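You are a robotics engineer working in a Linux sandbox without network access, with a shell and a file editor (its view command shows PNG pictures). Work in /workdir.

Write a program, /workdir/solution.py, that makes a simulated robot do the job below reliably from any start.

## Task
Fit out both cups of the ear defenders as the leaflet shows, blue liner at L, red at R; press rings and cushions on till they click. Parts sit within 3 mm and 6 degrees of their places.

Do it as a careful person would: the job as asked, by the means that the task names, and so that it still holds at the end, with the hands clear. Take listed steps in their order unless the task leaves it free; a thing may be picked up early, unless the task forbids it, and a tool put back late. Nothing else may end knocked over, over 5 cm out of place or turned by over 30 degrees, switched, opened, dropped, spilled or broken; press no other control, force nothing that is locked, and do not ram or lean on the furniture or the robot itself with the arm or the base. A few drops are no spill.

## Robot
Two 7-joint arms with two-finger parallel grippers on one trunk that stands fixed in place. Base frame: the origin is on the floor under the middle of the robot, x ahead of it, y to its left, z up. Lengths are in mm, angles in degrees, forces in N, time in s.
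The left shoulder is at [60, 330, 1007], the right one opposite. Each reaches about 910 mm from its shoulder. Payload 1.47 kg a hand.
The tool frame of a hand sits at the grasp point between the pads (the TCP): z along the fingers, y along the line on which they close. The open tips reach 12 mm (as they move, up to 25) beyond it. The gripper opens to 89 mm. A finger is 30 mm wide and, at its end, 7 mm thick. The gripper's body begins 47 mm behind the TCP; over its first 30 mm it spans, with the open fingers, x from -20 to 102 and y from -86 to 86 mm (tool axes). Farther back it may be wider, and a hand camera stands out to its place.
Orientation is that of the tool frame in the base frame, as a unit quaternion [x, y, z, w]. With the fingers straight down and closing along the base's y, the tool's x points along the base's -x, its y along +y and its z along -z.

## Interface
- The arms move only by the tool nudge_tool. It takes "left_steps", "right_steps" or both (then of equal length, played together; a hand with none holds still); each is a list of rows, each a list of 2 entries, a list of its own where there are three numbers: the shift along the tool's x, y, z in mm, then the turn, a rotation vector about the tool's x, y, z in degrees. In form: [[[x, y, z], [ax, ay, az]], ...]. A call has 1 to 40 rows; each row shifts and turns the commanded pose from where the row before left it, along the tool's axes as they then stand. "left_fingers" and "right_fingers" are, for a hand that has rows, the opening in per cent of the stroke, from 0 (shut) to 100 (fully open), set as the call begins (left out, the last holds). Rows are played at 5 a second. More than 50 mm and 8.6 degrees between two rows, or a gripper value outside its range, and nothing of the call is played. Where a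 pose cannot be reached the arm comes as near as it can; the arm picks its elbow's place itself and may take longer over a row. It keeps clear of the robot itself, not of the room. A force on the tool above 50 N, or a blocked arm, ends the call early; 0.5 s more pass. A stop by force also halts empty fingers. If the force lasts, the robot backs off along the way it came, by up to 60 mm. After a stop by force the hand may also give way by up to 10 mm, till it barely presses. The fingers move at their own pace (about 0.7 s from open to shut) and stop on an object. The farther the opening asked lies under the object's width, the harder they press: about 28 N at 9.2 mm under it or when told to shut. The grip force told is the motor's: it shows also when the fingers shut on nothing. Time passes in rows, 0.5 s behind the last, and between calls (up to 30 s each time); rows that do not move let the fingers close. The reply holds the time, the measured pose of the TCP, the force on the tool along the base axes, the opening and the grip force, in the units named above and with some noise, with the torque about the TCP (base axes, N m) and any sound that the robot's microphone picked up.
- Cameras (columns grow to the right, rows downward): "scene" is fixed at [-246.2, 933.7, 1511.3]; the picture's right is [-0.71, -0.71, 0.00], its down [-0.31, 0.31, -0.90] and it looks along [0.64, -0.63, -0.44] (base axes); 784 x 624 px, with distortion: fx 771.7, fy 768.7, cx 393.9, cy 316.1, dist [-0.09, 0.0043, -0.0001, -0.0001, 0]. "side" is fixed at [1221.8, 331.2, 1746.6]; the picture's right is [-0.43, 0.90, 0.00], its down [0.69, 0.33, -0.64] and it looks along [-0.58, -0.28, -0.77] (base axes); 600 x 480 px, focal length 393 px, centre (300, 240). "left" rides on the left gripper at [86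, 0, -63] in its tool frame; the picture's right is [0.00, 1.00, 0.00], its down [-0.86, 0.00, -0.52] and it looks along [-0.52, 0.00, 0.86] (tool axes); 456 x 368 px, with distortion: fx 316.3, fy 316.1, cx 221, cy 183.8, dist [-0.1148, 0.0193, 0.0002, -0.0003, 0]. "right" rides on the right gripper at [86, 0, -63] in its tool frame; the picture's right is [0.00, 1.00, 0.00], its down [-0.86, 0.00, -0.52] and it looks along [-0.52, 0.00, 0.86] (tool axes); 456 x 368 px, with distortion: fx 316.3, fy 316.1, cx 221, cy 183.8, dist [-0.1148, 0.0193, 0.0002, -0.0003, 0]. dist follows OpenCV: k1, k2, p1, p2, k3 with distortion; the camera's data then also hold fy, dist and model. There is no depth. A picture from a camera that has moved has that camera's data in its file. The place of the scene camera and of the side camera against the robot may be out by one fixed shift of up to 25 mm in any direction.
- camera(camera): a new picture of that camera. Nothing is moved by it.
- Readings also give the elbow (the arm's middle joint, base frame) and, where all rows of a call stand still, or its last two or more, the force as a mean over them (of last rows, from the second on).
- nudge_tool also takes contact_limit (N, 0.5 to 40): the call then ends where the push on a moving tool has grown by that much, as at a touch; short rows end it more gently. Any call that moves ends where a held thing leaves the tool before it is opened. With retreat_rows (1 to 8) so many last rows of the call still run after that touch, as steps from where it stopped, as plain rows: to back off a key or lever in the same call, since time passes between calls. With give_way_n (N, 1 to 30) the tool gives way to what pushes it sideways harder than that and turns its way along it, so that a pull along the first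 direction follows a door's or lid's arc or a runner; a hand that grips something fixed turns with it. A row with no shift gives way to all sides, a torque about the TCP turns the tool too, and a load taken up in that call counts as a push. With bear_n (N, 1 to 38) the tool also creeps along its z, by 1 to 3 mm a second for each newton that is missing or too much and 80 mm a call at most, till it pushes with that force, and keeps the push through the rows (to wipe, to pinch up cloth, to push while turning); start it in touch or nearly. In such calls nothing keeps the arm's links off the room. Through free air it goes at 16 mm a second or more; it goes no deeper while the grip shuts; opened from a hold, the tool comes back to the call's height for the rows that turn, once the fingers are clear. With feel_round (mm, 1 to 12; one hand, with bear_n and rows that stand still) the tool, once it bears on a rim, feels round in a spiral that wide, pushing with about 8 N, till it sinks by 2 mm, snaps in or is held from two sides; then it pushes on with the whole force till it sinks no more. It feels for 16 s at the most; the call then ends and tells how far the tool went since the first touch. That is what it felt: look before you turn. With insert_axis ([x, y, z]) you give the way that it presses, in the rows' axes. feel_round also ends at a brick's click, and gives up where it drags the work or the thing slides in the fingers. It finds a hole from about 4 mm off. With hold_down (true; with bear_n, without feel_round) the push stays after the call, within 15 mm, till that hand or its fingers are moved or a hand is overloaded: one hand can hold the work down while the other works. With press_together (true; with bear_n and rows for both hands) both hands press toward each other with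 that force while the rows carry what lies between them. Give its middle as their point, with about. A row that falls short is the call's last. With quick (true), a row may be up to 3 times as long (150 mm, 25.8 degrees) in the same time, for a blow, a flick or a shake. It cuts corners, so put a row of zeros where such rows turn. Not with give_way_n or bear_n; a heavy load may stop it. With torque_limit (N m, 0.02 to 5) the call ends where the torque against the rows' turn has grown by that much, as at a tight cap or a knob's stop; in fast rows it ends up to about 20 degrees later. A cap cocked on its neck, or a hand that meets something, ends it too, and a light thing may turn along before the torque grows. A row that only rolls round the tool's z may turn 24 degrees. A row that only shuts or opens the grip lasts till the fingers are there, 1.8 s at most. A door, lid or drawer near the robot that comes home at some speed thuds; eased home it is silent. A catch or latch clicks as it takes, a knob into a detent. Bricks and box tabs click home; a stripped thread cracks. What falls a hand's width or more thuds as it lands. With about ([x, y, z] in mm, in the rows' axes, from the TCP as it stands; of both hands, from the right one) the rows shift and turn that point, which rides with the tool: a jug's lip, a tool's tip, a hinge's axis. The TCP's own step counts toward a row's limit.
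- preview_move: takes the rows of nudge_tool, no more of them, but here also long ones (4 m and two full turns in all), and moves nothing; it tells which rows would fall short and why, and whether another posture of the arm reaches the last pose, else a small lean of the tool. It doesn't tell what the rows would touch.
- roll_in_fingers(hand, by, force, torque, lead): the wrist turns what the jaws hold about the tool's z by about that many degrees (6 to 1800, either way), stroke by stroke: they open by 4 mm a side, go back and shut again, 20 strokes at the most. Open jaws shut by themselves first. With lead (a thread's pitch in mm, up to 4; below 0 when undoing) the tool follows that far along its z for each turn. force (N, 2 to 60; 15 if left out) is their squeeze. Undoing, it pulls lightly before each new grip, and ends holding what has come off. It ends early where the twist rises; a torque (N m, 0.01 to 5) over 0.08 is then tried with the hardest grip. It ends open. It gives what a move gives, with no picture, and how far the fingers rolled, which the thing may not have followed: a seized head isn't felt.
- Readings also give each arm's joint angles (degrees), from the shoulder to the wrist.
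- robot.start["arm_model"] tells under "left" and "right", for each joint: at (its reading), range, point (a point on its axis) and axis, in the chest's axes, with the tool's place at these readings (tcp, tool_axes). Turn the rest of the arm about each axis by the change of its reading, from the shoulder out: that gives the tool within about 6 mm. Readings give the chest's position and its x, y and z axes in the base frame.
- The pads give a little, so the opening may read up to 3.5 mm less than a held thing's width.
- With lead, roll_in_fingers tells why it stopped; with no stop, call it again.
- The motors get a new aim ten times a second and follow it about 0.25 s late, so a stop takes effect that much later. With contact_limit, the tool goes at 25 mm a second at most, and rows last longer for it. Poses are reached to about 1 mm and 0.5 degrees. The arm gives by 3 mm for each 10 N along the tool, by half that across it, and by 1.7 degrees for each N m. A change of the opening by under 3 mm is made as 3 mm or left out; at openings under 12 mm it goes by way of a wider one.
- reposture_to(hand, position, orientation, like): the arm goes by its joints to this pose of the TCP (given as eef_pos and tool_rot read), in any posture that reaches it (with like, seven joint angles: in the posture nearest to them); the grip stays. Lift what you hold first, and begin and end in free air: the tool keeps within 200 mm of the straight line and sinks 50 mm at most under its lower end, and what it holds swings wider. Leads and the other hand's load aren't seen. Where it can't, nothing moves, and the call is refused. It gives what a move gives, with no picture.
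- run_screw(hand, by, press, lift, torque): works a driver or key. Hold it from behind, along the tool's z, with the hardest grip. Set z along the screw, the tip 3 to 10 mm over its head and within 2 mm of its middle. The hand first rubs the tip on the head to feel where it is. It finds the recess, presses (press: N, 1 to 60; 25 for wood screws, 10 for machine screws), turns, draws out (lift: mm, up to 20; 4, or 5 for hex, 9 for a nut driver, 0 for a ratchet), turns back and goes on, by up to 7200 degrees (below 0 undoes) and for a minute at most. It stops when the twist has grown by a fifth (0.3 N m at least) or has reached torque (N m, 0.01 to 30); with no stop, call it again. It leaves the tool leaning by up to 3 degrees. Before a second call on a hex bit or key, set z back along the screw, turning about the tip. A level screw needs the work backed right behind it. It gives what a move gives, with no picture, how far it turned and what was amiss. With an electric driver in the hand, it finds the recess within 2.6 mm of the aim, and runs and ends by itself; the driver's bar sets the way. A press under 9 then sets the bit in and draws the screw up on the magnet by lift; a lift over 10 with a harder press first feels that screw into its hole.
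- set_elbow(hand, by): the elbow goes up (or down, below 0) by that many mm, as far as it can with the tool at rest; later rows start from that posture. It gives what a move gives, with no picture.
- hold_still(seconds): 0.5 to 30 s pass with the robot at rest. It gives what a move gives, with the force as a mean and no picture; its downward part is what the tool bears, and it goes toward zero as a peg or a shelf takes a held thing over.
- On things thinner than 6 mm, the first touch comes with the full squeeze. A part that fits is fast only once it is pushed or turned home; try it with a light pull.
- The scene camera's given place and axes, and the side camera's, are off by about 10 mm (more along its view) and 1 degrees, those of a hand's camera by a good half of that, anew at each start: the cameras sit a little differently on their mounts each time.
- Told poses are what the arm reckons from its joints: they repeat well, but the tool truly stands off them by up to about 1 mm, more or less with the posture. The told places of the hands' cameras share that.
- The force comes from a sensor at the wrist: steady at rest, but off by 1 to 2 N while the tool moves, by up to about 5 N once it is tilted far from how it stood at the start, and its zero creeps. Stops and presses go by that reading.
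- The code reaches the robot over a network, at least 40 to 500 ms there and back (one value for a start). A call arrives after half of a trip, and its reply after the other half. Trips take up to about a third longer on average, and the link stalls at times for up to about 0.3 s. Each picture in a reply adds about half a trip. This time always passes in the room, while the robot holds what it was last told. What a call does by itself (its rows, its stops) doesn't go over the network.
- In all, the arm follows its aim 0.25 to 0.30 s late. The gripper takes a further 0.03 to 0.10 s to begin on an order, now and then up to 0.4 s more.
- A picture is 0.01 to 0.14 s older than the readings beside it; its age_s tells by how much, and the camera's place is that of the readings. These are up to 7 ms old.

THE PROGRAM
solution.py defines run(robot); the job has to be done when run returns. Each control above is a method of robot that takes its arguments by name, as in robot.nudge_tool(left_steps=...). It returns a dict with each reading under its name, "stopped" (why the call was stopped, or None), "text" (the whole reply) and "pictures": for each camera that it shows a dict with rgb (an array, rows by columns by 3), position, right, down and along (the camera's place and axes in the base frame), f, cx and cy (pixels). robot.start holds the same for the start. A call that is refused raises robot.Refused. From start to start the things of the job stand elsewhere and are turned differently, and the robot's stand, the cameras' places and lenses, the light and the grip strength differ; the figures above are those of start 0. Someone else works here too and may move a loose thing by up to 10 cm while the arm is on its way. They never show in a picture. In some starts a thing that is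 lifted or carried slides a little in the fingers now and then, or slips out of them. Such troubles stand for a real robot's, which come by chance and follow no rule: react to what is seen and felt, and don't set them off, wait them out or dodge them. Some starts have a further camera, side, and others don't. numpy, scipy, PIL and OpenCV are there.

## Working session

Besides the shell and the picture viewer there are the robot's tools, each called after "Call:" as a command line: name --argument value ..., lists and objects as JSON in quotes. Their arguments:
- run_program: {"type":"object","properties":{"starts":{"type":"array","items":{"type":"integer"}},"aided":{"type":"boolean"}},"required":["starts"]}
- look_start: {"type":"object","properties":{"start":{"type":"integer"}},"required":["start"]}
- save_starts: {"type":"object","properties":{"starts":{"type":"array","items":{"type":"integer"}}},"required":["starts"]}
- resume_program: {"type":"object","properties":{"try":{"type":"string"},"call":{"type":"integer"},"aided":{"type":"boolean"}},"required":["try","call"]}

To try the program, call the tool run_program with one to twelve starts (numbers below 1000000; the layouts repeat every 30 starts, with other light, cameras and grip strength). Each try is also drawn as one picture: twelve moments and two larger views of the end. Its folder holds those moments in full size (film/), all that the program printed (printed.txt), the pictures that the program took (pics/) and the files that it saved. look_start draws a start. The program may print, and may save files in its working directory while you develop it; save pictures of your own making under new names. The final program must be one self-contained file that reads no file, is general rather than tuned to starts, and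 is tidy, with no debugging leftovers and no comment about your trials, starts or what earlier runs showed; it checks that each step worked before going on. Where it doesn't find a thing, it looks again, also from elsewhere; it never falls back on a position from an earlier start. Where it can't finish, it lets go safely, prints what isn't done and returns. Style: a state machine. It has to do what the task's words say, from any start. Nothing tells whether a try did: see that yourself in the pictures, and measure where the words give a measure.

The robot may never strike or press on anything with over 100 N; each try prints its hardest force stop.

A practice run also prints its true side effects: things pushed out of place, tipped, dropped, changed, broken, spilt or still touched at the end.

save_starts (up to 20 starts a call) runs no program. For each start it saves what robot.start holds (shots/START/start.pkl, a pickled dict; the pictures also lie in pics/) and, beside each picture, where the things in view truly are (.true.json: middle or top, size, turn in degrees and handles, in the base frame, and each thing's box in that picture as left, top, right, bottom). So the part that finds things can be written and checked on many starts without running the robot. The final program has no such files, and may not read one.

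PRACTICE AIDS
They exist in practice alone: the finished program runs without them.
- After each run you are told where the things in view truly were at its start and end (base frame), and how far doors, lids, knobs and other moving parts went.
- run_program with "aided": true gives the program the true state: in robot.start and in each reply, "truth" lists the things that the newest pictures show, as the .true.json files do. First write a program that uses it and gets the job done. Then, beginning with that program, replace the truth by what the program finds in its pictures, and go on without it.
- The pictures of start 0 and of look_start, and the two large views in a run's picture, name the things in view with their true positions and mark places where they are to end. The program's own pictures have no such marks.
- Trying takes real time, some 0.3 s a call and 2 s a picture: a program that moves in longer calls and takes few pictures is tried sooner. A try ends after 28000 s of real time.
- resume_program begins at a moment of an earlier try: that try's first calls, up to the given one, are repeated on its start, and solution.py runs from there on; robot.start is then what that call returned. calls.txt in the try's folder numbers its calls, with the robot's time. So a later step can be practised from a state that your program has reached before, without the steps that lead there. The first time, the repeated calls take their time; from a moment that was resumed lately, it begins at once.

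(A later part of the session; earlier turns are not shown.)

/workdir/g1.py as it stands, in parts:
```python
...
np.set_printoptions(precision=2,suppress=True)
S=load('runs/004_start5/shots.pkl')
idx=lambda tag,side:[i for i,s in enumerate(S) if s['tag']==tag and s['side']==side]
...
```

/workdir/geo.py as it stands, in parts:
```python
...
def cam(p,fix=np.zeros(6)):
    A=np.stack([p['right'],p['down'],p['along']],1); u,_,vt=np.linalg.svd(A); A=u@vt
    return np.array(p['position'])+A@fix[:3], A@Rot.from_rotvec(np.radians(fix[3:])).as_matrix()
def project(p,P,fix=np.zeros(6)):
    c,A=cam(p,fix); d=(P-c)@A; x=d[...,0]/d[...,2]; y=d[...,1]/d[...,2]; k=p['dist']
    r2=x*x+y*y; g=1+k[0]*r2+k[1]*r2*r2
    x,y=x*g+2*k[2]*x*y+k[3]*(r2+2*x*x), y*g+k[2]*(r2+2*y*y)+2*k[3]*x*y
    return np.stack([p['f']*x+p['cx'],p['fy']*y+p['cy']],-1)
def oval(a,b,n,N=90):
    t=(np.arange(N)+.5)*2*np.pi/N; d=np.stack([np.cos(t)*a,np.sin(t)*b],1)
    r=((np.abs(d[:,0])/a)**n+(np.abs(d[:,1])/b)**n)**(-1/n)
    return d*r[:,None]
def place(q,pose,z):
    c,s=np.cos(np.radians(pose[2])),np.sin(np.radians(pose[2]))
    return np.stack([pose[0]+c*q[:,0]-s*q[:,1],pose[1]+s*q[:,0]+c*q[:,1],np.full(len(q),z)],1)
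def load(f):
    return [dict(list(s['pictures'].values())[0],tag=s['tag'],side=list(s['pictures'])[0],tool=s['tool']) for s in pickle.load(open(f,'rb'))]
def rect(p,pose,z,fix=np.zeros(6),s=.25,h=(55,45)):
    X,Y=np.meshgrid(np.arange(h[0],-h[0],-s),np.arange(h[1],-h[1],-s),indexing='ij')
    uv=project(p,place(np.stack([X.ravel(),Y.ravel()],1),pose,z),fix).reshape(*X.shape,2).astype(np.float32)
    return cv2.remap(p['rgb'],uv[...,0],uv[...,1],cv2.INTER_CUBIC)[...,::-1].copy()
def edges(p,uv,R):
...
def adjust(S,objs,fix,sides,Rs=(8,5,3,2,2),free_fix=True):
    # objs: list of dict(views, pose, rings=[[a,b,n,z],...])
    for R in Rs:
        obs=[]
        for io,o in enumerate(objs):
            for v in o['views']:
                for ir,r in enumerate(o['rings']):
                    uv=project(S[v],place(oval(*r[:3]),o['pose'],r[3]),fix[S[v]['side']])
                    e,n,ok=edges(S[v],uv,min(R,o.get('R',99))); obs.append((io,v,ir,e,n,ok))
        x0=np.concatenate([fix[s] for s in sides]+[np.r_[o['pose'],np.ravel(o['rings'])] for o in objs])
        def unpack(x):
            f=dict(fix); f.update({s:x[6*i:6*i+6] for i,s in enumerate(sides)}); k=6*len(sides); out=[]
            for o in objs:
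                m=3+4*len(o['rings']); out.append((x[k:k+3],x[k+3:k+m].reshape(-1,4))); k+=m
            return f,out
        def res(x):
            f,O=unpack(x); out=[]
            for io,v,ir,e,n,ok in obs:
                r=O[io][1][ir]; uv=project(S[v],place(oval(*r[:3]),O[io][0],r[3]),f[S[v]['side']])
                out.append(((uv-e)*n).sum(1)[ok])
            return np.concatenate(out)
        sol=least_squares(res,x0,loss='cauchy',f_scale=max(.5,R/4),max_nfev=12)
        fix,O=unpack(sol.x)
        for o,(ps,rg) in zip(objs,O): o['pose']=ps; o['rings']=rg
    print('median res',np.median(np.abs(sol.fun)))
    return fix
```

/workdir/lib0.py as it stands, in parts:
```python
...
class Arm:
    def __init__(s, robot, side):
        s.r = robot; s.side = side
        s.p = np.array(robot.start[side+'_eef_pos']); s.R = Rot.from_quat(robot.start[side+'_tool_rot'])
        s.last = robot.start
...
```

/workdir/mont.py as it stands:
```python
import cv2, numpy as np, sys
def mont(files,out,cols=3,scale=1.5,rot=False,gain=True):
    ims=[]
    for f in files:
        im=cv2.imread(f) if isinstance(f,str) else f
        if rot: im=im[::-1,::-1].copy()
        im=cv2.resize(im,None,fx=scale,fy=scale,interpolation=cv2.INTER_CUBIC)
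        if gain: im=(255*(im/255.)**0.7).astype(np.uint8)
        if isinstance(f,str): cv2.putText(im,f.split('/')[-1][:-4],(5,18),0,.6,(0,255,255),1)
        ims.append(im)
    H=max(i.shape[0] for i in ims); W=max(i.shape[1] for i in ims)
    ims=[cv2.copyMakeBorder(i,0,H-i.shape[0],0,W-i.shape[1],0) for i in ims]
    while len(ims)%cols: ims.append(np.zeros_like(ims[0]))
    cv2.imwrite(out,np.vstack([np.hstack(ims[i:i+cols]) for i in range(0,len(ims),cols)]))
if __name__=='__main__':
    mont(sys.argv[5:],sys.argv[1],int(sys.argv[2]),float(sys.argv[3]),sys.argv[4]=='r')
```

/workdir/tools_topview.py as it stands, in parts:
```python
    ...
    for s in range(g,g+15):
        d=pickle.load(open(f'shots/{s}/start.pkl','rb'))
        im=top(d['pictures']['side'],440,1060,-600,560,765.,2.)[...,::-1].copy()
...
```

View /workdir/view/a.png

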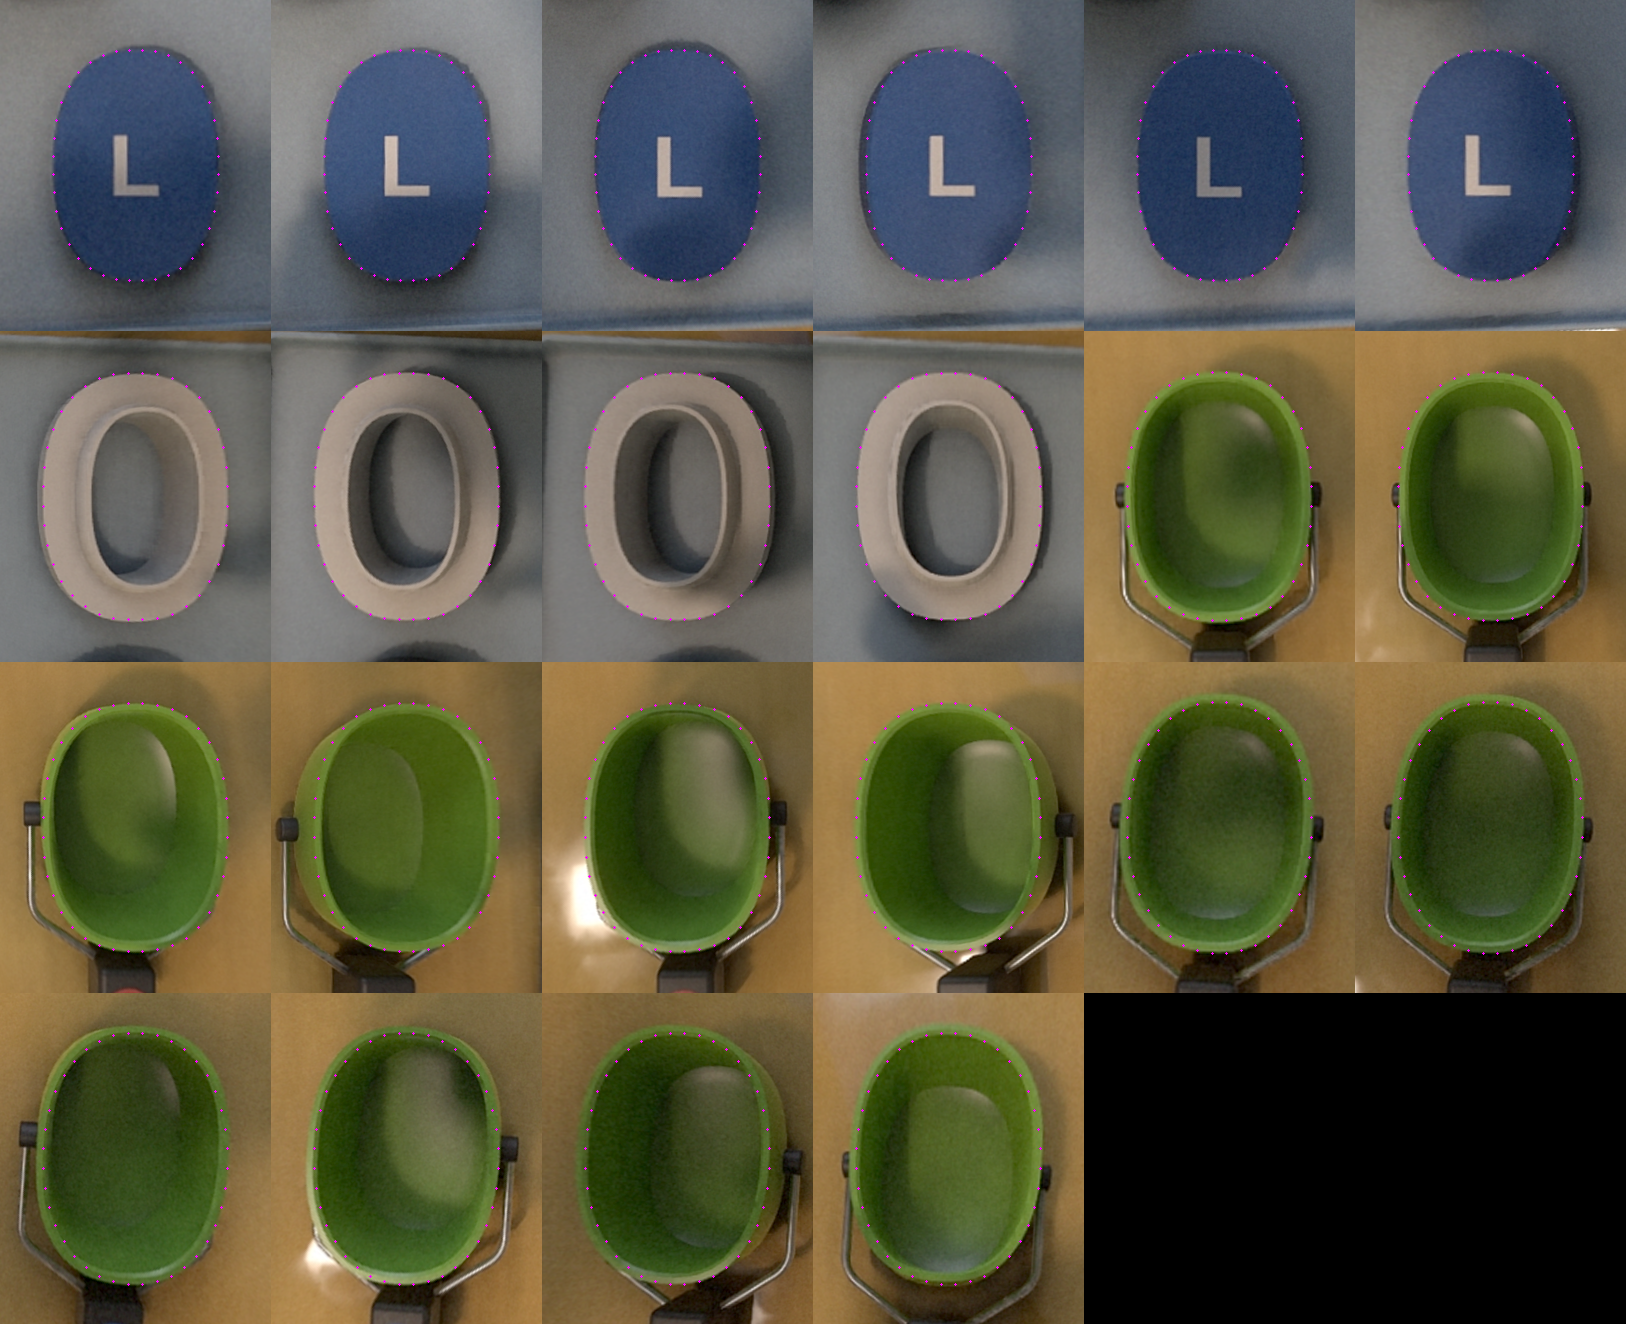

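```bash
cd /workdir; cat > g2.py <<'E'
from geo import *
import geo
from mont import mont
np.set_printoptions(precision=2,suppress=True)
# nominal mounts over the starts
for s in range(0,30,4):
    d=pickle.load(open(f'shots/{s}/start.pkl','rb'))
    for side in ('left','right'):
        p=d['pictures'][side]; R=Rot.from_quat(d[side+'_tool_rot'])
        print(s,side,R.inv().apply(p['position']-np.array(d[side+'_eef_pos'])),R.inv().apply(p['along'])*10,R.inv().apply(p['right'])*10,p['f'],p['cx'],p['cy'],p['dist'][:2],p['rgb'].shape)
S=load('runs/004_start5/shots.pkl')
idx=lambda tag,side:[i for i,s in enumerate(S) if s['tag']==tag and s['side']==side]
fix={'left':np.array([4.3,3.9,-3.6,.5,.3,0]),'right':np.array([5.4,-2.5,0,-.2,-.6,0])}
ex=lambda y:np.array([np.cos(np.radians(y)),np.sin(np.radians(y))])
objs=[dict(views=idx('liner','left'),pose=np.array([559,253,-2.]),rings=[[39,28,2.4,764]]),
      dict(views=idx('ring','right')[3:]+idx('cushion','right')[:1]+idx('def','right'),pose=np.array([649,-212,0.]),rings=[[43,32,2.4,763]]),
      dict(views=idx('cup','right')+idx('def','right'),pose=np.array([678.5,-69,-3.]),rings=[[43,32,2.4,786]]),
      dict(views=idx('cup','left')+idx('def','left'),pose=np.array([684,63.5,-3.]),rings=[[43,32,2.4,786]]),
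      dict(views=idx('def','left'),pose=np.array([678.5,-69,-3.]),rings=[[43,32,2.4,786]]),
      dict(views=idx('def','right'),pose=np.array([684,63.5,-3.]),rings=[[43,32,2.4,786]]),
      dict(views=[idx('liner','left')[0],idx('liner','left')[6]],pose=np.array([558,347,4.]),rings=[[39,28,2.4,764]]),
      ]
def adjust(objs,fix,Rs,free):
    sides=['left','right']
    for R in Rs:
        obs=[]
        for io,o in enumerate(objs):
            for v in o['views']:
                for ir,r in enumerate(o['rings']):
                    uv=project(S[v],place(oval(*r[:3]),o['pose'],r[3]),fix[S[v]['side']])
                    p=S[v]
                    if r[3]==786:
                        im=p['rgb'].astype(float)+4; g=np.clip(128+300*np.log(im[...,1]/im[...,0]),70,170); p=dict(p,rgb=np.dstack([g,g,g]))
                    e,n,ok=edges(p,uv,R); obs.append((io,v,ir,e,n,ok))
        x0=np.concatenate([fix[s] for s in sides]+[o['pose'] for o in objs]+[[objs[io]['rings'][ir][k] for io,ir,k in free]])
        def unpack(x):
            for i,s in enumerate(sides): fix[s]=x[6*i:6*i+6].copy()
            for i,o in enumerate(objs): o['pose']=x[12+3*i:15+3*i].copy()
            for j,(io,ir,k) in enumerate(free): objs[io]['rings'][ir][k]=x[12+3*len(objs)+j]
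        def res(x):
            unpack(x); out=[]
            for io,v,ir,e,n,ok in obs:
                r=objs[io]['rings'][ir]; uv=project(S[v],place(oval(*r[:3]),objs[io]['pose'],r[3]),fix[S[v]['side']])
                out.append(((uv-e)*n).sum(1)[ok])
            return np.concatenate(out)
        sol=least_squares(res,x0,loss='cauchy',f_scale=max(.5,R/4),max_nfev=12); unpack(sol.x)
    print('median res',np.median(np.abs(sol.fun)))
adjust(objs,fix,(10,6,4),[])
adjust(objs,fix,(3,2,2),[(0,0,0),(0,0,1),(0,0,2),(1,0,0),(1,0,1),(1,0,2),(1,0,3),(2,0,0),(2,0,1),(2,0,2),(3,0,0),(3,0,1),(3,0,2)])
print(fix)
for o in objs: print(o['pose'],np.array(o['rings']))
pickle.dump((fix,objs),open('g1.pkl','wb'))
ims=[]
def show(v,pose,z,h=(55,45),s=.2):
    im=rect(S[v],pose,z,fix[S[v]['side']],s=s,h=h)
    for k in range(-300,301,10):
        cv2.line(im,(int((h[1]-k)/s),int(h[0]/s)-3),(int((h[1]-k)/s),int(h[0]/s)+3),(255,0,255),1)
        cv2.line(im,(int(h[1]/s)-3,int((h[0]-k)/s)),(int(h[1]/s)+3,int((h[0]-k)/s)),(255,0,255),1)
    ims.append(im)
show(objs[2]['views'][1],objs[2]['pose'],786); show(objs[1]['views'][3],objs[1]['pose'],769.5); show(idx('cushion','right')[1],[542,-204,-5],763)
mid=(objs[2]['pose']+objs[5]['pose'])/2; print(mid, np.linalg.norm(objs[2]['pose'][:2]-objs[5]['pose'][:2]),np.linalg.norm(objs[3]['pose'][:2]-objs[4]['pose'][:2]))
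mont(ims,'view/a.png',3,1); ims=[]
show(idx('def','right')[0],mid-np.r_[ex(mid[2])*50,0],778,(110,120),.333); show(idx('def','left')[0],mid-np.r_[ex(mid[2])*50,0],778,(110,120),.333)
mont(ims,'view/b.png',2,1)
E
python3 g2.py
```

```text
0 left [ 85.67   0.5  -63.67] [-5.18  0.    8.55] [ 0. 10. -0.] 316.3 221.0 183.8 [-0.11  0.02] (368, 456, 3)
0 right [ 86.47  -0.07 -63.57] [-5.19  0.    8.55] [ 0.01 10.    0.  ] 316.3 221.0 183.8 [-0.11  0.02] (368, 456, 3)
4 left [ 85.6   -0.37 -63.8 ] [-5.18 -0.01  8.55] [-0.02 10.   -0.  ] 316.3 221.0 183.8 [-0.11  0.02] (368, 456, 3)
4 right [ 86.3   -0.07 -63.4 ] [-5.17  0.    8.56] [-0.02 10.   -0.02] 316.3 221.0 183.8 [-0.11  0.02] (368, 456, 3)
8 left [ 85.4   0.3 -64.3] [-5.16 -0.    8.57] [-0.01 10.   -0.  ] 316.3 221.0 183.8 [-0.11  0.02] (368, 456, 3)
8 right [ 86.47   0.03 -63.87] [-5.15  0.01  8.57] [ 0. 10. -0.] 316.3 221.0 183.8 [-0.11  0.02] (368, 456, 3)
12 left [ 85.6   0.2 -63.7] [-5.17 -0.    8.56] [-0.01 10.   -0.  ] 316.3 221.0 183.8 [-0.11  0.02] (368, 456, 3)
12 right [ 86.5   0.1 -63.4] [-5.18  0.    8.55] [-0.01 10.   -0.01] 316.3 221.0 183.8 [-0.11  0.02] (368, 456, 3)
16 left [ 85.5   -0.07 -64.  ] [-5.16  0.01  8.56] [ 0.01 10.   -0.01] 316.3 221.0 183.8 [-0.11  0.02] (368, 456, 3)
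16 right [ 86.37   0.09 -63.57] [-5.17  0.    8.56] [-0.   10.   -0.01] 316.3 221.0 183.8 [-0.11  0.02] (368, 456, 3)
20 left [ 88.   -0.4 -63.7] [-5.17 -0.    8.56] [-0.01 10.    0.  ] 316.3 221.0 183.8 [-0.11  0.02] (368, 456, 3)
20 right [ 85.8  -0.1 -63.9] [-5.17 -0.01  8.56] [-0.01 10.    0.  ] 316.3 221.0 183.8 [-0.11  0.02] (368, 456, 3)
24 left [ 87.   -0.5 -64.1] [-5.16  0.01  8.57] [ 0.   10.   -0.01] 316.3 221.0 183.8 [-0.11  0.02] (368, 456, 3)
24 right [ 85.8   0.1 -63.6] [-5.16  0.01  8.56] [-0.01 10.   -0.01] 316.3 221.0 183.8 [-0.11  0.02] (368, 456, 3)
28 left [ 85.8   0.6 -64.1] [-5.17  0.01  8.56] [ 0.01 10.   -0.  ] 316.3 221.0 183.8 [-0.11  0.02] (368, 456, 3)
28 right [ 86.5  -0.3 -63.6] [-5.16  0.    8.57] [ 0.01 10.    0.  ] 316.3 221.0 183.8 [-0.11  0.02] (368, 456, 3)
median res 0.6026377364268037
median res 0.3436342613003423
{'left': array([ 4.5 ,  4.2 , -6.43,  0.46,  0.2 ,  0.06]), 'right': array([ 3.74, -2.94, -1.8 , -0.03,  0.11,  0.09])}
[558.62 253.71  -2.14] [[ 38.89  27.85   2.38 764.  ]]
[ 649.71 -212.44   -0.83] [[ 42.94  32.05   2.39 765.14]]
[679.03 -69.2   -3.92] [[ 43.58  32.69   2.35 786.  ]]
[684.26  63.93  -3.61] [[ 43.87  32.77   2.37 786.  ]]
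[677.25 -68.79  -2.24] [[ 43.   32.    2.4 786. ]]
[686.35  62.03  -3.96] [[ 43.   32.    2.4 786. ]]
[556.35 348.08   3.77] [[ 39.   28.    2.4 764. ]]
[682.69  -3.59  -3.94] 131.4286473779223 132.9029165710843
```

View /workdir/view/a.png

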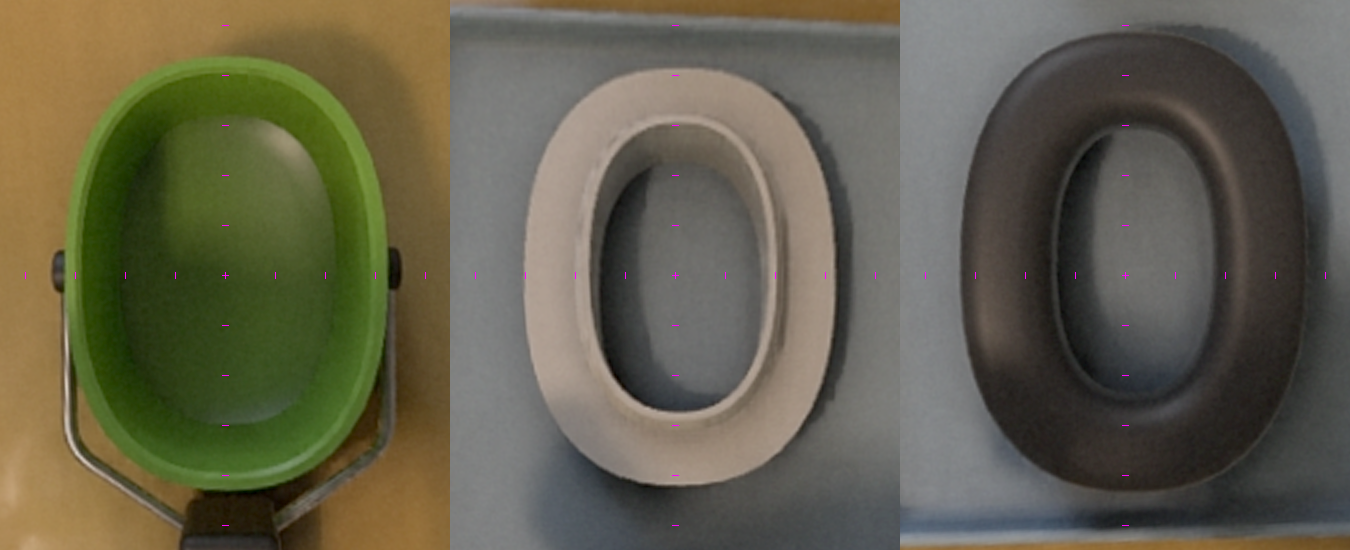

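View /workdir/view/b.png

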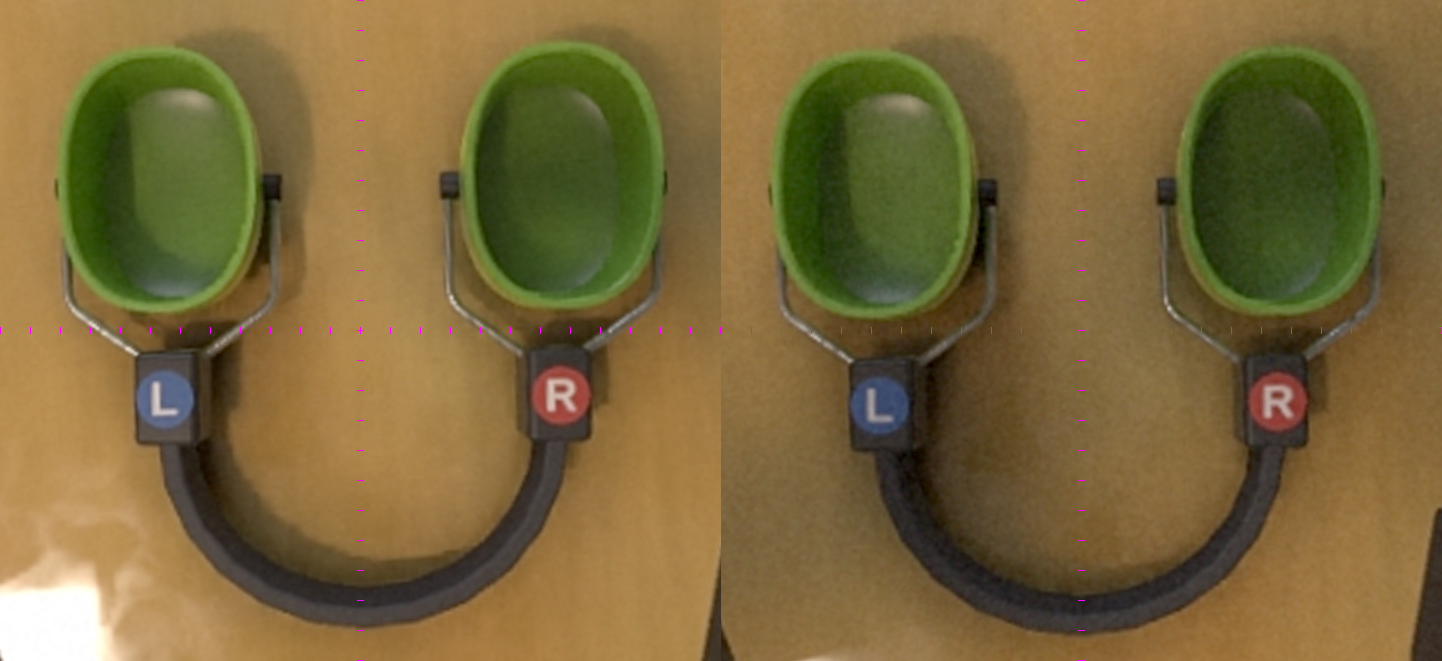

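```bash
cd /workdir; python3 -c "
from geo import *
np.set_printoptions(precision=2,suppress=True)
S=load('runs/004_start5/shots.pkl')
for side in ('left','right'):
    o=np.array([np.r_[Rot.from_quat(p['tool'][1]).inv().apply(p['position']-np.array(p['tool'][0])),np.degrees((Rot.from_quat(p['tool'][1]).inv()*Rot.from_matrix(cam(p)[1])).as_rotvec())] for p in S if p['side']==side])
    print(side,o.mean(0),o.std(0))
"
mkdir -p src; cat > src/a_head.py <<'E'
"""Fit out a pair of ear defenders: damper pads, liners, clamp rings, cushions.

Lengths are in mm, angles in degrees, forces in N; places are in the robot's base frame.
"""
import math
from dataclasses import dataclass, field

import cv2
import numpy as np
from scipy.ndimage import gaussian_filter1d, maximum_filter
from scipy.optimize import least_squares
from scipy.spatial.transform import Rotation

E
cat > src/b_geom.py <<'E'
# ---------------------------------------------------------------- geometry

UP = np.array([0.0, 0.0, 1.0])


def wrap(angle, period=360.0):
    return (angle + period / 2) % period - period / 2


def turn(axis, angle):
    return Rotation.from_euler(axis, angle, degrees=True).as_matrix()


def spin(vector):
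    return Rotation.from_rotvec(np.radians(vector)).as_matrix()


def spin_of(matrix):
    return np.degrees(Rotation.from_matrix(matrix).as_rotvec())


class Pose:
    """A rigid frame: its origin p, and its axes as the columns of R."""

    def __init__(self, p=(0, 0, 0), R=None):
        self.p = np.array(p, float)
        self.R = np.eye(3) if R is None else np.array(R, float)

    @staticmethod
    def level(x, y, z, yaw):
        return Pose((x, y, z), turn("z", yaw))

    def __matmul__(self, other):
        return Pose(self.p + self.R @ other.p, self.R @ other.R)

    def __call__(self, points):
        return np.asarray(points, float) @ self.R.T + self.p

    def inverse(self):
        return Pose(-self.R.T @ self.p, self.R.T)

    def shifted(self, shift):
        return Pose(self.p + shift, self.R)

    def changed(self, change):
        """Shifted along (first three numbers) and turned about (last three) its own axes."""
        return self @ Pose(change[:3], spin(change[3:]))

    def facing(self, heading):
        """The same pose of a two-ended thing, with its x toward the heading."""
        if abs(wrap(self.yaw - heading)) <= 90:
            return self
        return Pose(self.p, self.R @ turn("z", 180))

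    @property
    def yaw(self):
        return math.degrees(math.atan2(self.R[1, 0], self.R[0, 0]))

    @property
    def tilt(self):
        return math.degrees(math.acos(min(1.0, self.R[2, 2])))


def apart(a, b):
    return float(np.linalg.norm(np.asarray(a)[:2] - np.asarray(b)[:2]))


def loop(points, height):
    """An anticlockwise line as rows of x, y, z and the outward normal's x, y."""
    along = np.gradient(points, axis=0)
    along /= np.linalg.norm(along, axis=1)[:, None]
    return np.column_stack([points, np.full(len(points), height), along[:, 1], -along[:, 0]])


def oval(half_length, half_width, height, count=72):
    """The outline that cups and parts share: a superellipse, long along x."""
    t = (np.arange(-1, count + 1) + 0.5) * 2 * np.pi / count
    ray = np.column_stack([np.cos(t), np.sin(t)])
    ray /= (np.abs(ray) ** 2.4).sum(axis=1, keepdims=True) ** (1 / 2.4)
    return loop(ray * [half_length, half_width], height)[1:-1]


E
cat > src/c_things.py <<'E'
# ---------------------------------------------------------------- the things of the job

TABLE = 750.0                    # height of the table's top
TRAY_FLOOR = 4.0                 # over the table
CUP_RIM = 36.0                   # over the table
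CUP_SPACING = 132.0


@dataclass(frozen=True, eq=False)
class Shape:
    """Edges that a thing shows from above, in its own frame (origin in the middle of its foot)."""
    edges: np.ndarray
    face: np.ndarray             # points on its upper face, where its colour is read
    level: float                 # height of its main edge


def shape(face, *outlines):
    return Shape(np.vstack(outlines), face[:, :3], float(outlines[0][0, 2]))


PAD = shape(oval(30, 21, 16), oval(39, 28, 16))
LINER = shape(oval(30, 21, 10), oval(39, 28, 10))
RING = shape(oval(37, 26.5, 11), oval(43, 32, 11), oval(28.5, 17.5, 15.5, 48))
CUSHION = shape(oval(37, 26, 18), oval(45, 34, 9), oval(28.5, 17.5, 7, 48))
CUP = shape(oval(41.8, 30.8, CUP_RIM), oval(43, 32, CUP_RIM), oval(40.5, 29.5, CUP_RIM, 48))


E
cat > src/d_vision.py <<'E'
# ---------------------------------------------------------------- seeing

def finger_length(opening):
    """How far the tips reach beyond the TCP: the fingers swing on links."""
    return math.sqrt(55.0 ** 2 - (opening / 2 - 8.9) ** 2) - 30.2


class View:
    """A picture of a hand's camera, with the pose and opening that the hand had."""

    def __init__(self, picture, tool, opening, mount):
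        self.picture, self.tool, self.opening = picture, tool, opening
        axes = np.column_stack([picture["right"], picture["down"], picture["along"]])
        self.told = Pose(picture["position"], Rotation.from_matrix(axes).as_matrix())
        self.rgb = np.asarray(picture["rgb"], np.float32)
        root = np.sqrt(cv2.GaussianBlur(self.rgb, (0, 0), 0.7) + 6)
        r, g, b = np.moveaxis(root, 2, 0)
        # Colour counts for more than brightness, so that shadows give weak edges.
        self.tones = np.dstack([(r + g + b) / 3, 1.5 * (r - g), (r + g) / 2 - b]).astype(np.float32)
        slope = np.linalg.norm(np.gradient(self.tones, axis=1), axis=2)
        self.grain = max(0.02, float(np.median(slope)))
        self.set_mount(mount)

    def set_mount(self, mount):
        self.camera = self.told.changed(mount)
        self.clear = np.full(self.rgb.shape[:2], 255, np.uint8)
        tip, inner = finger_length(self.opening), self.opening / 2
        for side in (-1, 1):
            corners = [(x, side * y, z) for x in (-17, 17)
                       for y, z in ((inner - 1.5, tip + 2), (inner + 10, tip + 2),
                                    (inner - 1.5, tip - 55), (inner + 26, tip - 55))]
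            hull = cv2.convexHull(self.pixels(self.tool(corners)).astype(np.int32))
            cv2.fillConvexPoly(self.clear, hull, 0)
        self.clear[:3] = self.clear[-3:] = self.clear[:, :3] = self.clear[:, -3:] = 0

    def pixels(self, points, camera=None):
        camera, lens = camera or self.camera, self.picture
        local = (points - camera.p) @ camera.R
        depth = np.maximum(local[..., 2], 1.0)
        x, y = local[..., 0] / depth, local[..., 1] / depth
        k1, k2, p1, p2, k3 = lens.get("dist", np.zeros(5))
        r2 = np.minimum(x * x + y * y, 2.0)
        gain = 1 + r2 * (k1 + r2 * (k2 + r2 * k3))
        x, y = (x * gain + 2 * p1 * x * y + p2 * (r2 + 2 * x * x),
                y * gain + 2 * p2 * x * y + p1 * (r2 + 2 * y * y))
        return np.stack([lens["f"] * x + lens["cx"], lens.get("fy", lens["f"]) * y + lens["cy"]], -1)

    @staticmethod
    def read(image, pixels, how=cv2.INTER_LINEAR):
        grid = np.clip(pixels, -1000, 5000).astype(np.float32)
        if grid.ndim == 2:
            return View.read(image, grid[None], how)[0]
        return cv2.remap(image, grid[..., 0], grid[..., 1], how, borderMode=cv2.BORDER_REPLICATE)

    def shows(self, pixels):
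        return self.read(self.clear, pixels, cv2.INTER_NEAREST) > 0

    def colour(self, points):
        """The median colour at those of the points that are in sight, or None."""
        pixels = self.pixels(points)
        seen = self.shows(pixels)
        return np.median(self.read(self.rgb, pixels)[seen], axis=0) + 4 if seen.sum() >= 5 else None

    def plan(self, plane, half_size, step):
        """Pixels of a grid on the plane's x and y, and the grid's two scales."""
        xs, ys = (np.arange(-round(h / step), round(h / step) + 1) * step for h in half_size)
        grid = np.stack(np.meshgrid(xs, ys, [0.0], indexing="ij"), -1)[:, :, 0]
        return self.pixels(plane(grid)), xs, ys

    def search(self, thing, around, reach, yaws, step):
        """Poses near `around` whose outline runs along edges, as (score, pose), the best first."""
        size = np.linalg.norm(thing.edges[:, :2], axis=1).max() + 3 * step
        pixels, xs, ys = self.plan(around @ Pose(UP * thing.level), np.add(reach, size), step)
        per_cell = float(np.median(np.linalg.norm(np.diff(pixels, axis=0), axis=2)))
        tones = self.tones if per_cell < 1.5 else cv2.GaussianBlur(self.tones, (0, 0), per_cell / 3)
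        plan, seen = self.read(tones, pixels), self.shows(pixels).astype(np.float32)
        gx, gy = np.gradient(plan, axis=(0, 1))
        strength = (gx * gx + gy * gy).sum(2) + (4 * self.grain * max(1.0, per_cell) ** 0.5) ** 2
        fields = [seen * (gx * gx - gy * gy).sum(2) / strength, seen * 2 * (gx * gy).sum(2) / strength]
        fields = [cv2.GaussianBlur(f, (0, 0), 0.6) for f in fields]
        half = int(size / step)
        scores = []
        for yaw in yaws:
            R = turn("z", yaw)[:2, :2]
            cells = tuple(np.rint(thing.edges[:, :2] @ R.T / step).astype(int).T + half)
            nx, ny = (thing.edges[:, 3:] @ R.T).T
            sums = []
            for image, weight in zip(fields + [seen], (nx * nx - ny * ny, 2 * nx * ny, 1.0)):
                kernel = np.zeros((2 * half + 1, 2 * half + 1), np.float32)
                np.add.at(kernel, cells, weight)
                sums.append(cv2.matchTemplate(image, kernel, cv2.TM_CCORR))
            scores.append((sums[0] + sums[1]) / np.maximum(sums[2], 0.6 * len(nx)))
        best, which = np.max(scores, axis=0), np.argmax(scores, axis=0)
        peaks = np.argwhere((best == maximum_filter(best, int(6 / step) | 1)) & (best > 0.15))
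        found = [(float(best[i, j]), around @ Pose.level(xs[i + half], ys[j + half], 0, yaws[which[i, j]]))
                 for i, j in peaks]
        return sorted(found, key=lambda item: -item[0])

    def trace(self, thing, pose, reach):
        """The picture's edges within `reach` pixels of the outline.

        Gives the outline's points that found one, the edges' pixels and normals, and how many
        points were in sight.
        """
        points = thing.edges[:, :3]
        forward = np.column_stack([-thing.edges[:, 4], thing.edges[:, 3], np.zeros(len(points))])
        pixels = self.pixels(pose(points))
        along = self.pixels(pose(points + forward)) - pixels
        along /= np.linalg.norm(along, axis=1)[:, None] + 1e-9
        across = np.column_stack([along[:, 1], -along[:, 0]])
        offsets = np.arange(-reach - 1.5, reach + 1.6, 0.25)
        lines = pixels[:, None] + across[:, None] * offsets[:, None]
        profile = sum(self.read(self.tones, lines + k * along[:, None], cv2.INTER_CUBIC)
                      for k in (-2, -1, 0, 1, 2)) / 5
        slope = 4 * np.linalg.norm(gaussian_filter1d(profile, 2, axis=1, order=1), axis=2)
        is_peak = (slope == maximum_filter(slope, (1, 5))) & (np.abs(offsets) <= reach)
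        is_peak &= slope > 2 * self.grain
        merit = is_peak * np.sqrt(slope) * np.exp(-0.5 * (offsets / reach) ** 2)
        seen = self.shows(lines).all(axis=1)
        hit = seen & (merit.max(axis=1) > 0)
        edges = pixels + across * offsets[merit.argmax(axis=1)][:, None]
        return points[hit], edges[hit], across[hit], int(seen.sum())

    def misses(self, traced, pose, camera=None):
        points, edges, across, _ = traced
        return ((self.pixels(pose(points), camera) - edges) * across).sum(axis=1)

    def fit(self, thing, guess, slack, reaches=(4, 2.5, 2)):
        """The pose that lays the outline on the edges, and the share of it that they bear out.

        slack tells how far off the guess may be in each of its six freedoms (0: not at all).
        """
        slack = np.array(slack, float)
        change = np.zeros(6)
        for reach in reaches:
            traced = self.trace(thing, guess.changed(change * slack), reach)
            if len(traced[0]) < 15:
                return guess, 0.0

            def errors(x):
                return np.r_[soften(self.misses(traced, guess.changed(x * slack)), reach / 4), x]

            change = least_squares(errors, change, max_nfev=12, method="lm", diff_step=None).x
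        pose = guess.changed(change * slack)
        good = np.sum(np.abs(self.misses(traced, pose)) < 1.0)
        return pose, float(good / max(traced[3], 0.5 * len(thing.edges)))


def soften(misses, scale):
    """Residuals whose squares grow only as a logarithm, so that stray edges pull little."""
    return np.sign(misses) * np.sqrt(2 * np.log1p((misses / scale) ** 2))


E
cat > dev.py <<'E'
import pickle, glob, json, time
exec(''.join(open(f).read() for f in sorted(glob.glob('/workdir/src/[a-d]_*.py'))))
from mont import mont
np.set_printoptions(precision=2,suppress=True,linewidth=170)
def draw(v,items,scale=1.0):
    im=cv2.resize(v.rgb[...,::-1].astype(np.uint8),None,fx=scale,fy=scale,interpolation=cv2.INTER_CUBIC)
    c=cv2.resize(v.clear,im.shape[1::-1]); im[cv2.Canny(c,10,20)>0]=(0,120,255)
    for th,pose,txt in items:
        for u in v.pixels(pose(th.edges[:,:3])): cv2.circle(im,tuple(np.rint(((u+.5)*scale-.5)*16).astype(int)),8,(255,0,255),-1,cv2.LINE_AA,4)
        u=v.pixels(pose.p[None])[0]*scale; cv2.putText(im,txt,(int(u[0])-30,int(u[1])),0,.45,(0,255,255),1)
    return im
E
cat > t1.py <<'E'
from dev import *
import geo
S=geo.load('runs/004_start5/shots.pkl'); fix,_=pickle.load(open('g1.pkl','rb'))
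def V(i,cal=True):
    p=S[i]; return View(p,Pose(p['tool'][0],Rotation.from_quat(p['tool'][1]).as_matrix()),p['tool'][2],fix[p['side']] if cal else np.zeros(6))
ims=[]
for i in (0,1,8,9,15,22,23,30,31,32,38,40):
    v=V(i); c=v.camera; g=c.p+c.R[:,2]*(c.p[2]-760)/-c.R[2,2]; items=[]; t=time.time(); h=c.p[2]-760
    for nm,th,z in (('pad',PAD,754),('lin',LINER,754),('ring',RING,754),('cush',CUSHION,754),('cup',CUP,750)):
        f=v.search(th,Pose.level(g[0],g[1],z,0),(.7*h,.7*h),np.arange(-90,90,10),1.5 if h>200 else 1)
        out=[]
        for sc,p in f[:4]:
            p2,q=v.fit(th,p,(3,3,1,0,0,5)); out.append((round(sc,2),round(q,2)))
            if q>.65 and sc>.3: items.append((th,p2,f'{nm} {sc:.2f} {q:.2f}'))
        print(i,nm,out,end='; ')
    print(round(time.time()-t,1),round(v.grain,3))
    ims.append(draw(v,items))
mont(ims,'view/a.png',4,1)
E
python3 t1.py
```

```text
left [ 85.91  -0.13 -64.07 -24.37 -24.35  87.64] [0.34 0.67 0.22 0.07 0.07 0.04]
right [ 86.47  -0.04 -63.56 -24.38 -24.38  87.65] [0.33 0.26 0.21 0.07 0.08 0.04]
0 pad [(0.91, 1.0), (0.73, 1.0), (0.61, 0.87), (0.44, 0.88)]; 0 lin [(0.92, 1.0), (0.71, 1.0), (0.52, 0.87), (0.43, 0.84)]; 0 ring [(0.37, 0.23), (0.37, 0.29), (0.37, 0.25), (0.36, 0.32)]; 0 cush [(0.36, 0.31), (0.36, 0.29), (0.35, 0.28), (0.35, 0.27)]; 0 cup [(0.61, 0.82), (0.5, 0.48), (0.44, 0.21), (0.43, 0.26)]; 0.9 0.089
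1 pad [(0.71, 0.63), (0.69, 0.81), (0.68, 0.63), (0.65, 0.57)]; 1 lin [(0.72, 0.79), (0.71, 0.83), (0.68, 0.64), (0.66, 0.74)]; 1 ring [(0.76, 0.98), (0.74, 1.0), (0.68, 0.63), (0.66, 0.68)]; 1 cush [(0.76, 0.73), (0.7, 0.81), (0.66, 0.61), (0.64, 0.62)]; 1 cup [(0.81, 0.83), (0.8, 0.6), (0.74, 0.54), (0.66, 0.62)]; 0.9 0.063
8 pad [(0.65, 0.94), (0.56, 0.97), (0.45, 0.53), (0.44, 0.57)]; 8 lin [(0.55, 0.88), (0.48, 0.72), (0.4, 0.96), (0.37, 0.48)]; 8 ring [(0.28, 0.41), (0.27, 0.26), (0.26, 0.37), (0.26, 0.31)]; 8 cush [(0.28, 0.22), (0.27, 0.33), (0.26, 0.34), (0.25, 0.24)]; 8 cup [(0.4, 0.45), (0.39, 0.38), (0.39, 0.32), (0.35, 0.35)]; 0.8 0.068
9 pad [(0.87, 0.77), (0.61, 0.97), (0.61, 0.71), (0.58, 0.97)]; 9 lin [(0.94, 1.0), (0.76, 0.96), (0.55, 0.95), (0.54, 0.89)]; 9 ring [(0.42, 0.24), (0.42, 0.35), (0.37, 0.59), (0.33, 0.2)]; 9 cush [(0.44, 0.34), (0.43, 0.32), (0.32, 0.23), (0.31, 0.42)]; 9 cup [(0.6, 0.37), (0.44, 0.29), (0.44, 0.26), (0.41, 0.48)]; 0.8 0.076
15 pad [(0.77, 0.76), (0.67, 1.0), (0.62, 1.0), (0.53, 0.62)]; 15 lin [(0.89, 0.82), (0.81, 0.96), (0.51, 0.54), (0.51, 1.0)]; 15 ring [(0.39, 0.4), (0.34, 0.29), (0.32, 0.31), (0.31, 0.49)]; 15 cush [(0.38, 0.41), (0.33, 0.23), (0.31, 0.26), (0.29, 0.3)]; 15 cup [(0.51, 0.38), (0.41, 0.47), (0.38, 0.25), (0.35, 0.41)]; 0.8 0.077
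22 pad [(0.53, 0.4), (0.53, 0.38), (0.52, 0.44), (0.51, 0.47)]; 22 lin [(0.55, 0.4), (0.54, 0.57), (0.53, 0.42), (0.52, 0.46)]; 22 ring [(0.8, 0.94), (0.61, 0.9), (0.4, 0.46), (0.38, 0.31)]; 22 cush [(0.65, 0.54), (0.61, 0.6), (0.41, 0.46), (0.38, 0.41)]; 22 cup [(0.48, 0.47), (0.46, 0.29), (0.45, 0.32), (0.43, 0.45)]; 0.9 0.061
23 pad [(0.61, 0.47), (0.58, 0.61), (0.57, 0.59), (0.56, 0.48)]; 23 lin [(0.59, 0.62), (0.57, 0.57), (0.56, 0.47), (0.55, 0.61)]; 23 ring [(0.73, 0.98), (0.63, 1.0), (0.53, 0.63), (0.51, 0.57)]; 23 cush [(0.68, 0.67), (0.6, 0.55), (0.58, 0.62), (0.53, 0.51)]; 23 cup [(0.55, 0.47), (0.52, 0.46), (0.52, 0.43), (0.51, 0.67)]; 0.9 0.069
30 pad [(0.73, 0.62), (0.69, 0.61), (0.62, 0.56), (0.61, 0.72)]; 30 lin [(0.74, 0.72), (0.68, 0.62), (0.67, 0.69), (0.59, 0.51)]; 30 ring [(0.69, 0.95), (0.63, 0.73), (0.59, 0.66), (0.58, 0.58)]; 30 cush [(0.69, 0.59), (0.67, 0.66), (0.66, 0.82), (0.61, 0.72)]; 30 cup [(0.9, 0.97), (0.89, 0.81), (0.67, 0.6), (0.67, 0.54)]; 0.9 0.063
31 pad [(0.7, 0.63), (0.68, 0.6), (0.65, 0.67), (0.63, 0.65)]; 31 lin [(0.68, 0.59), (0.65, 0.64), (0.61, 0.62), (0.59, 0.64)]; 31 ring [(0.64, 0.97), (0.53, 0.42), (0.5, 0.48), (0.46, 0.44)]; 31 cush [(0.67, 0.68), (0.54, 0.47), (0.45, 0.49), (0.44, 0.48)]; 31 cup [(0.86, 0.72), (0.68, 0.89), (0.54, 0.7), (0.53, 0.67)]; 0.7 0.061
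32 pad [(0.55, 0.53), (0.53, 0.49), (0.49, 0.35), (0.49, 0.44)]; 32 lin [(0.5, 0.6), (0.47, 0.5), (0.47, 0.49), (0.45, 0.57)]; 32 ring [(0.44, 0.42), (0.43, 0.38), (0.43, 0.45), (0.41, 0.42)]; 32 cush [(0.41, 0.37), (0.41, 0.28), (0.4, 0.37), (0.32, 0.34)]; 32 cup [(0.8, 0.77), (0.4, 0.47), (0.39, 0.38), (0.37, 0.5)]; 0.9 0.061
38 pad [(0.63, 0.65), (0.6, 0.69), (0.55, 0.51), (0.54, 0.46)]; 38 lin [(0.63, 0.75), (0.59, 0.71), (0.54, 0.55), (0.54, 0.69)]; 38 ring [(0.6, 0.96), (0.56, 0.78), (0.52, 0.65), (0.51, 0.65)]; 38 cush [(0.6, 0.59), (0.6, 0.71), (0.57, 0.62), (0.55, 0.61)]; 38 cup [(0.83, 0.93), (0.82, 0.81), (0.57, 0.55), (0.54, 0.46)]; 0.9 0.089
40 pad [(0.43, 0.5), (0.42, 0.42), (0.41, 0.49), (0.41, 0.47)]; 40 lin [(0.4, 0.46), (0.4, 0.47), (0.39, 0.49), (0.37, 0.58)]; 40 ring [(0.37, 0.45), (0.36, 0.5), (0.35, 0.44), (0.35, 0.44)]; 40 cush [(0.34, 0.41), (0.34, 0.3), (0.33, 0.48), (0.33, 0.33)]; 40 cup [(0.72, 0.8), (0.45, 0.46), (0.32, 0.43), (0.31, 0.48)]; 0.9 0.085
```

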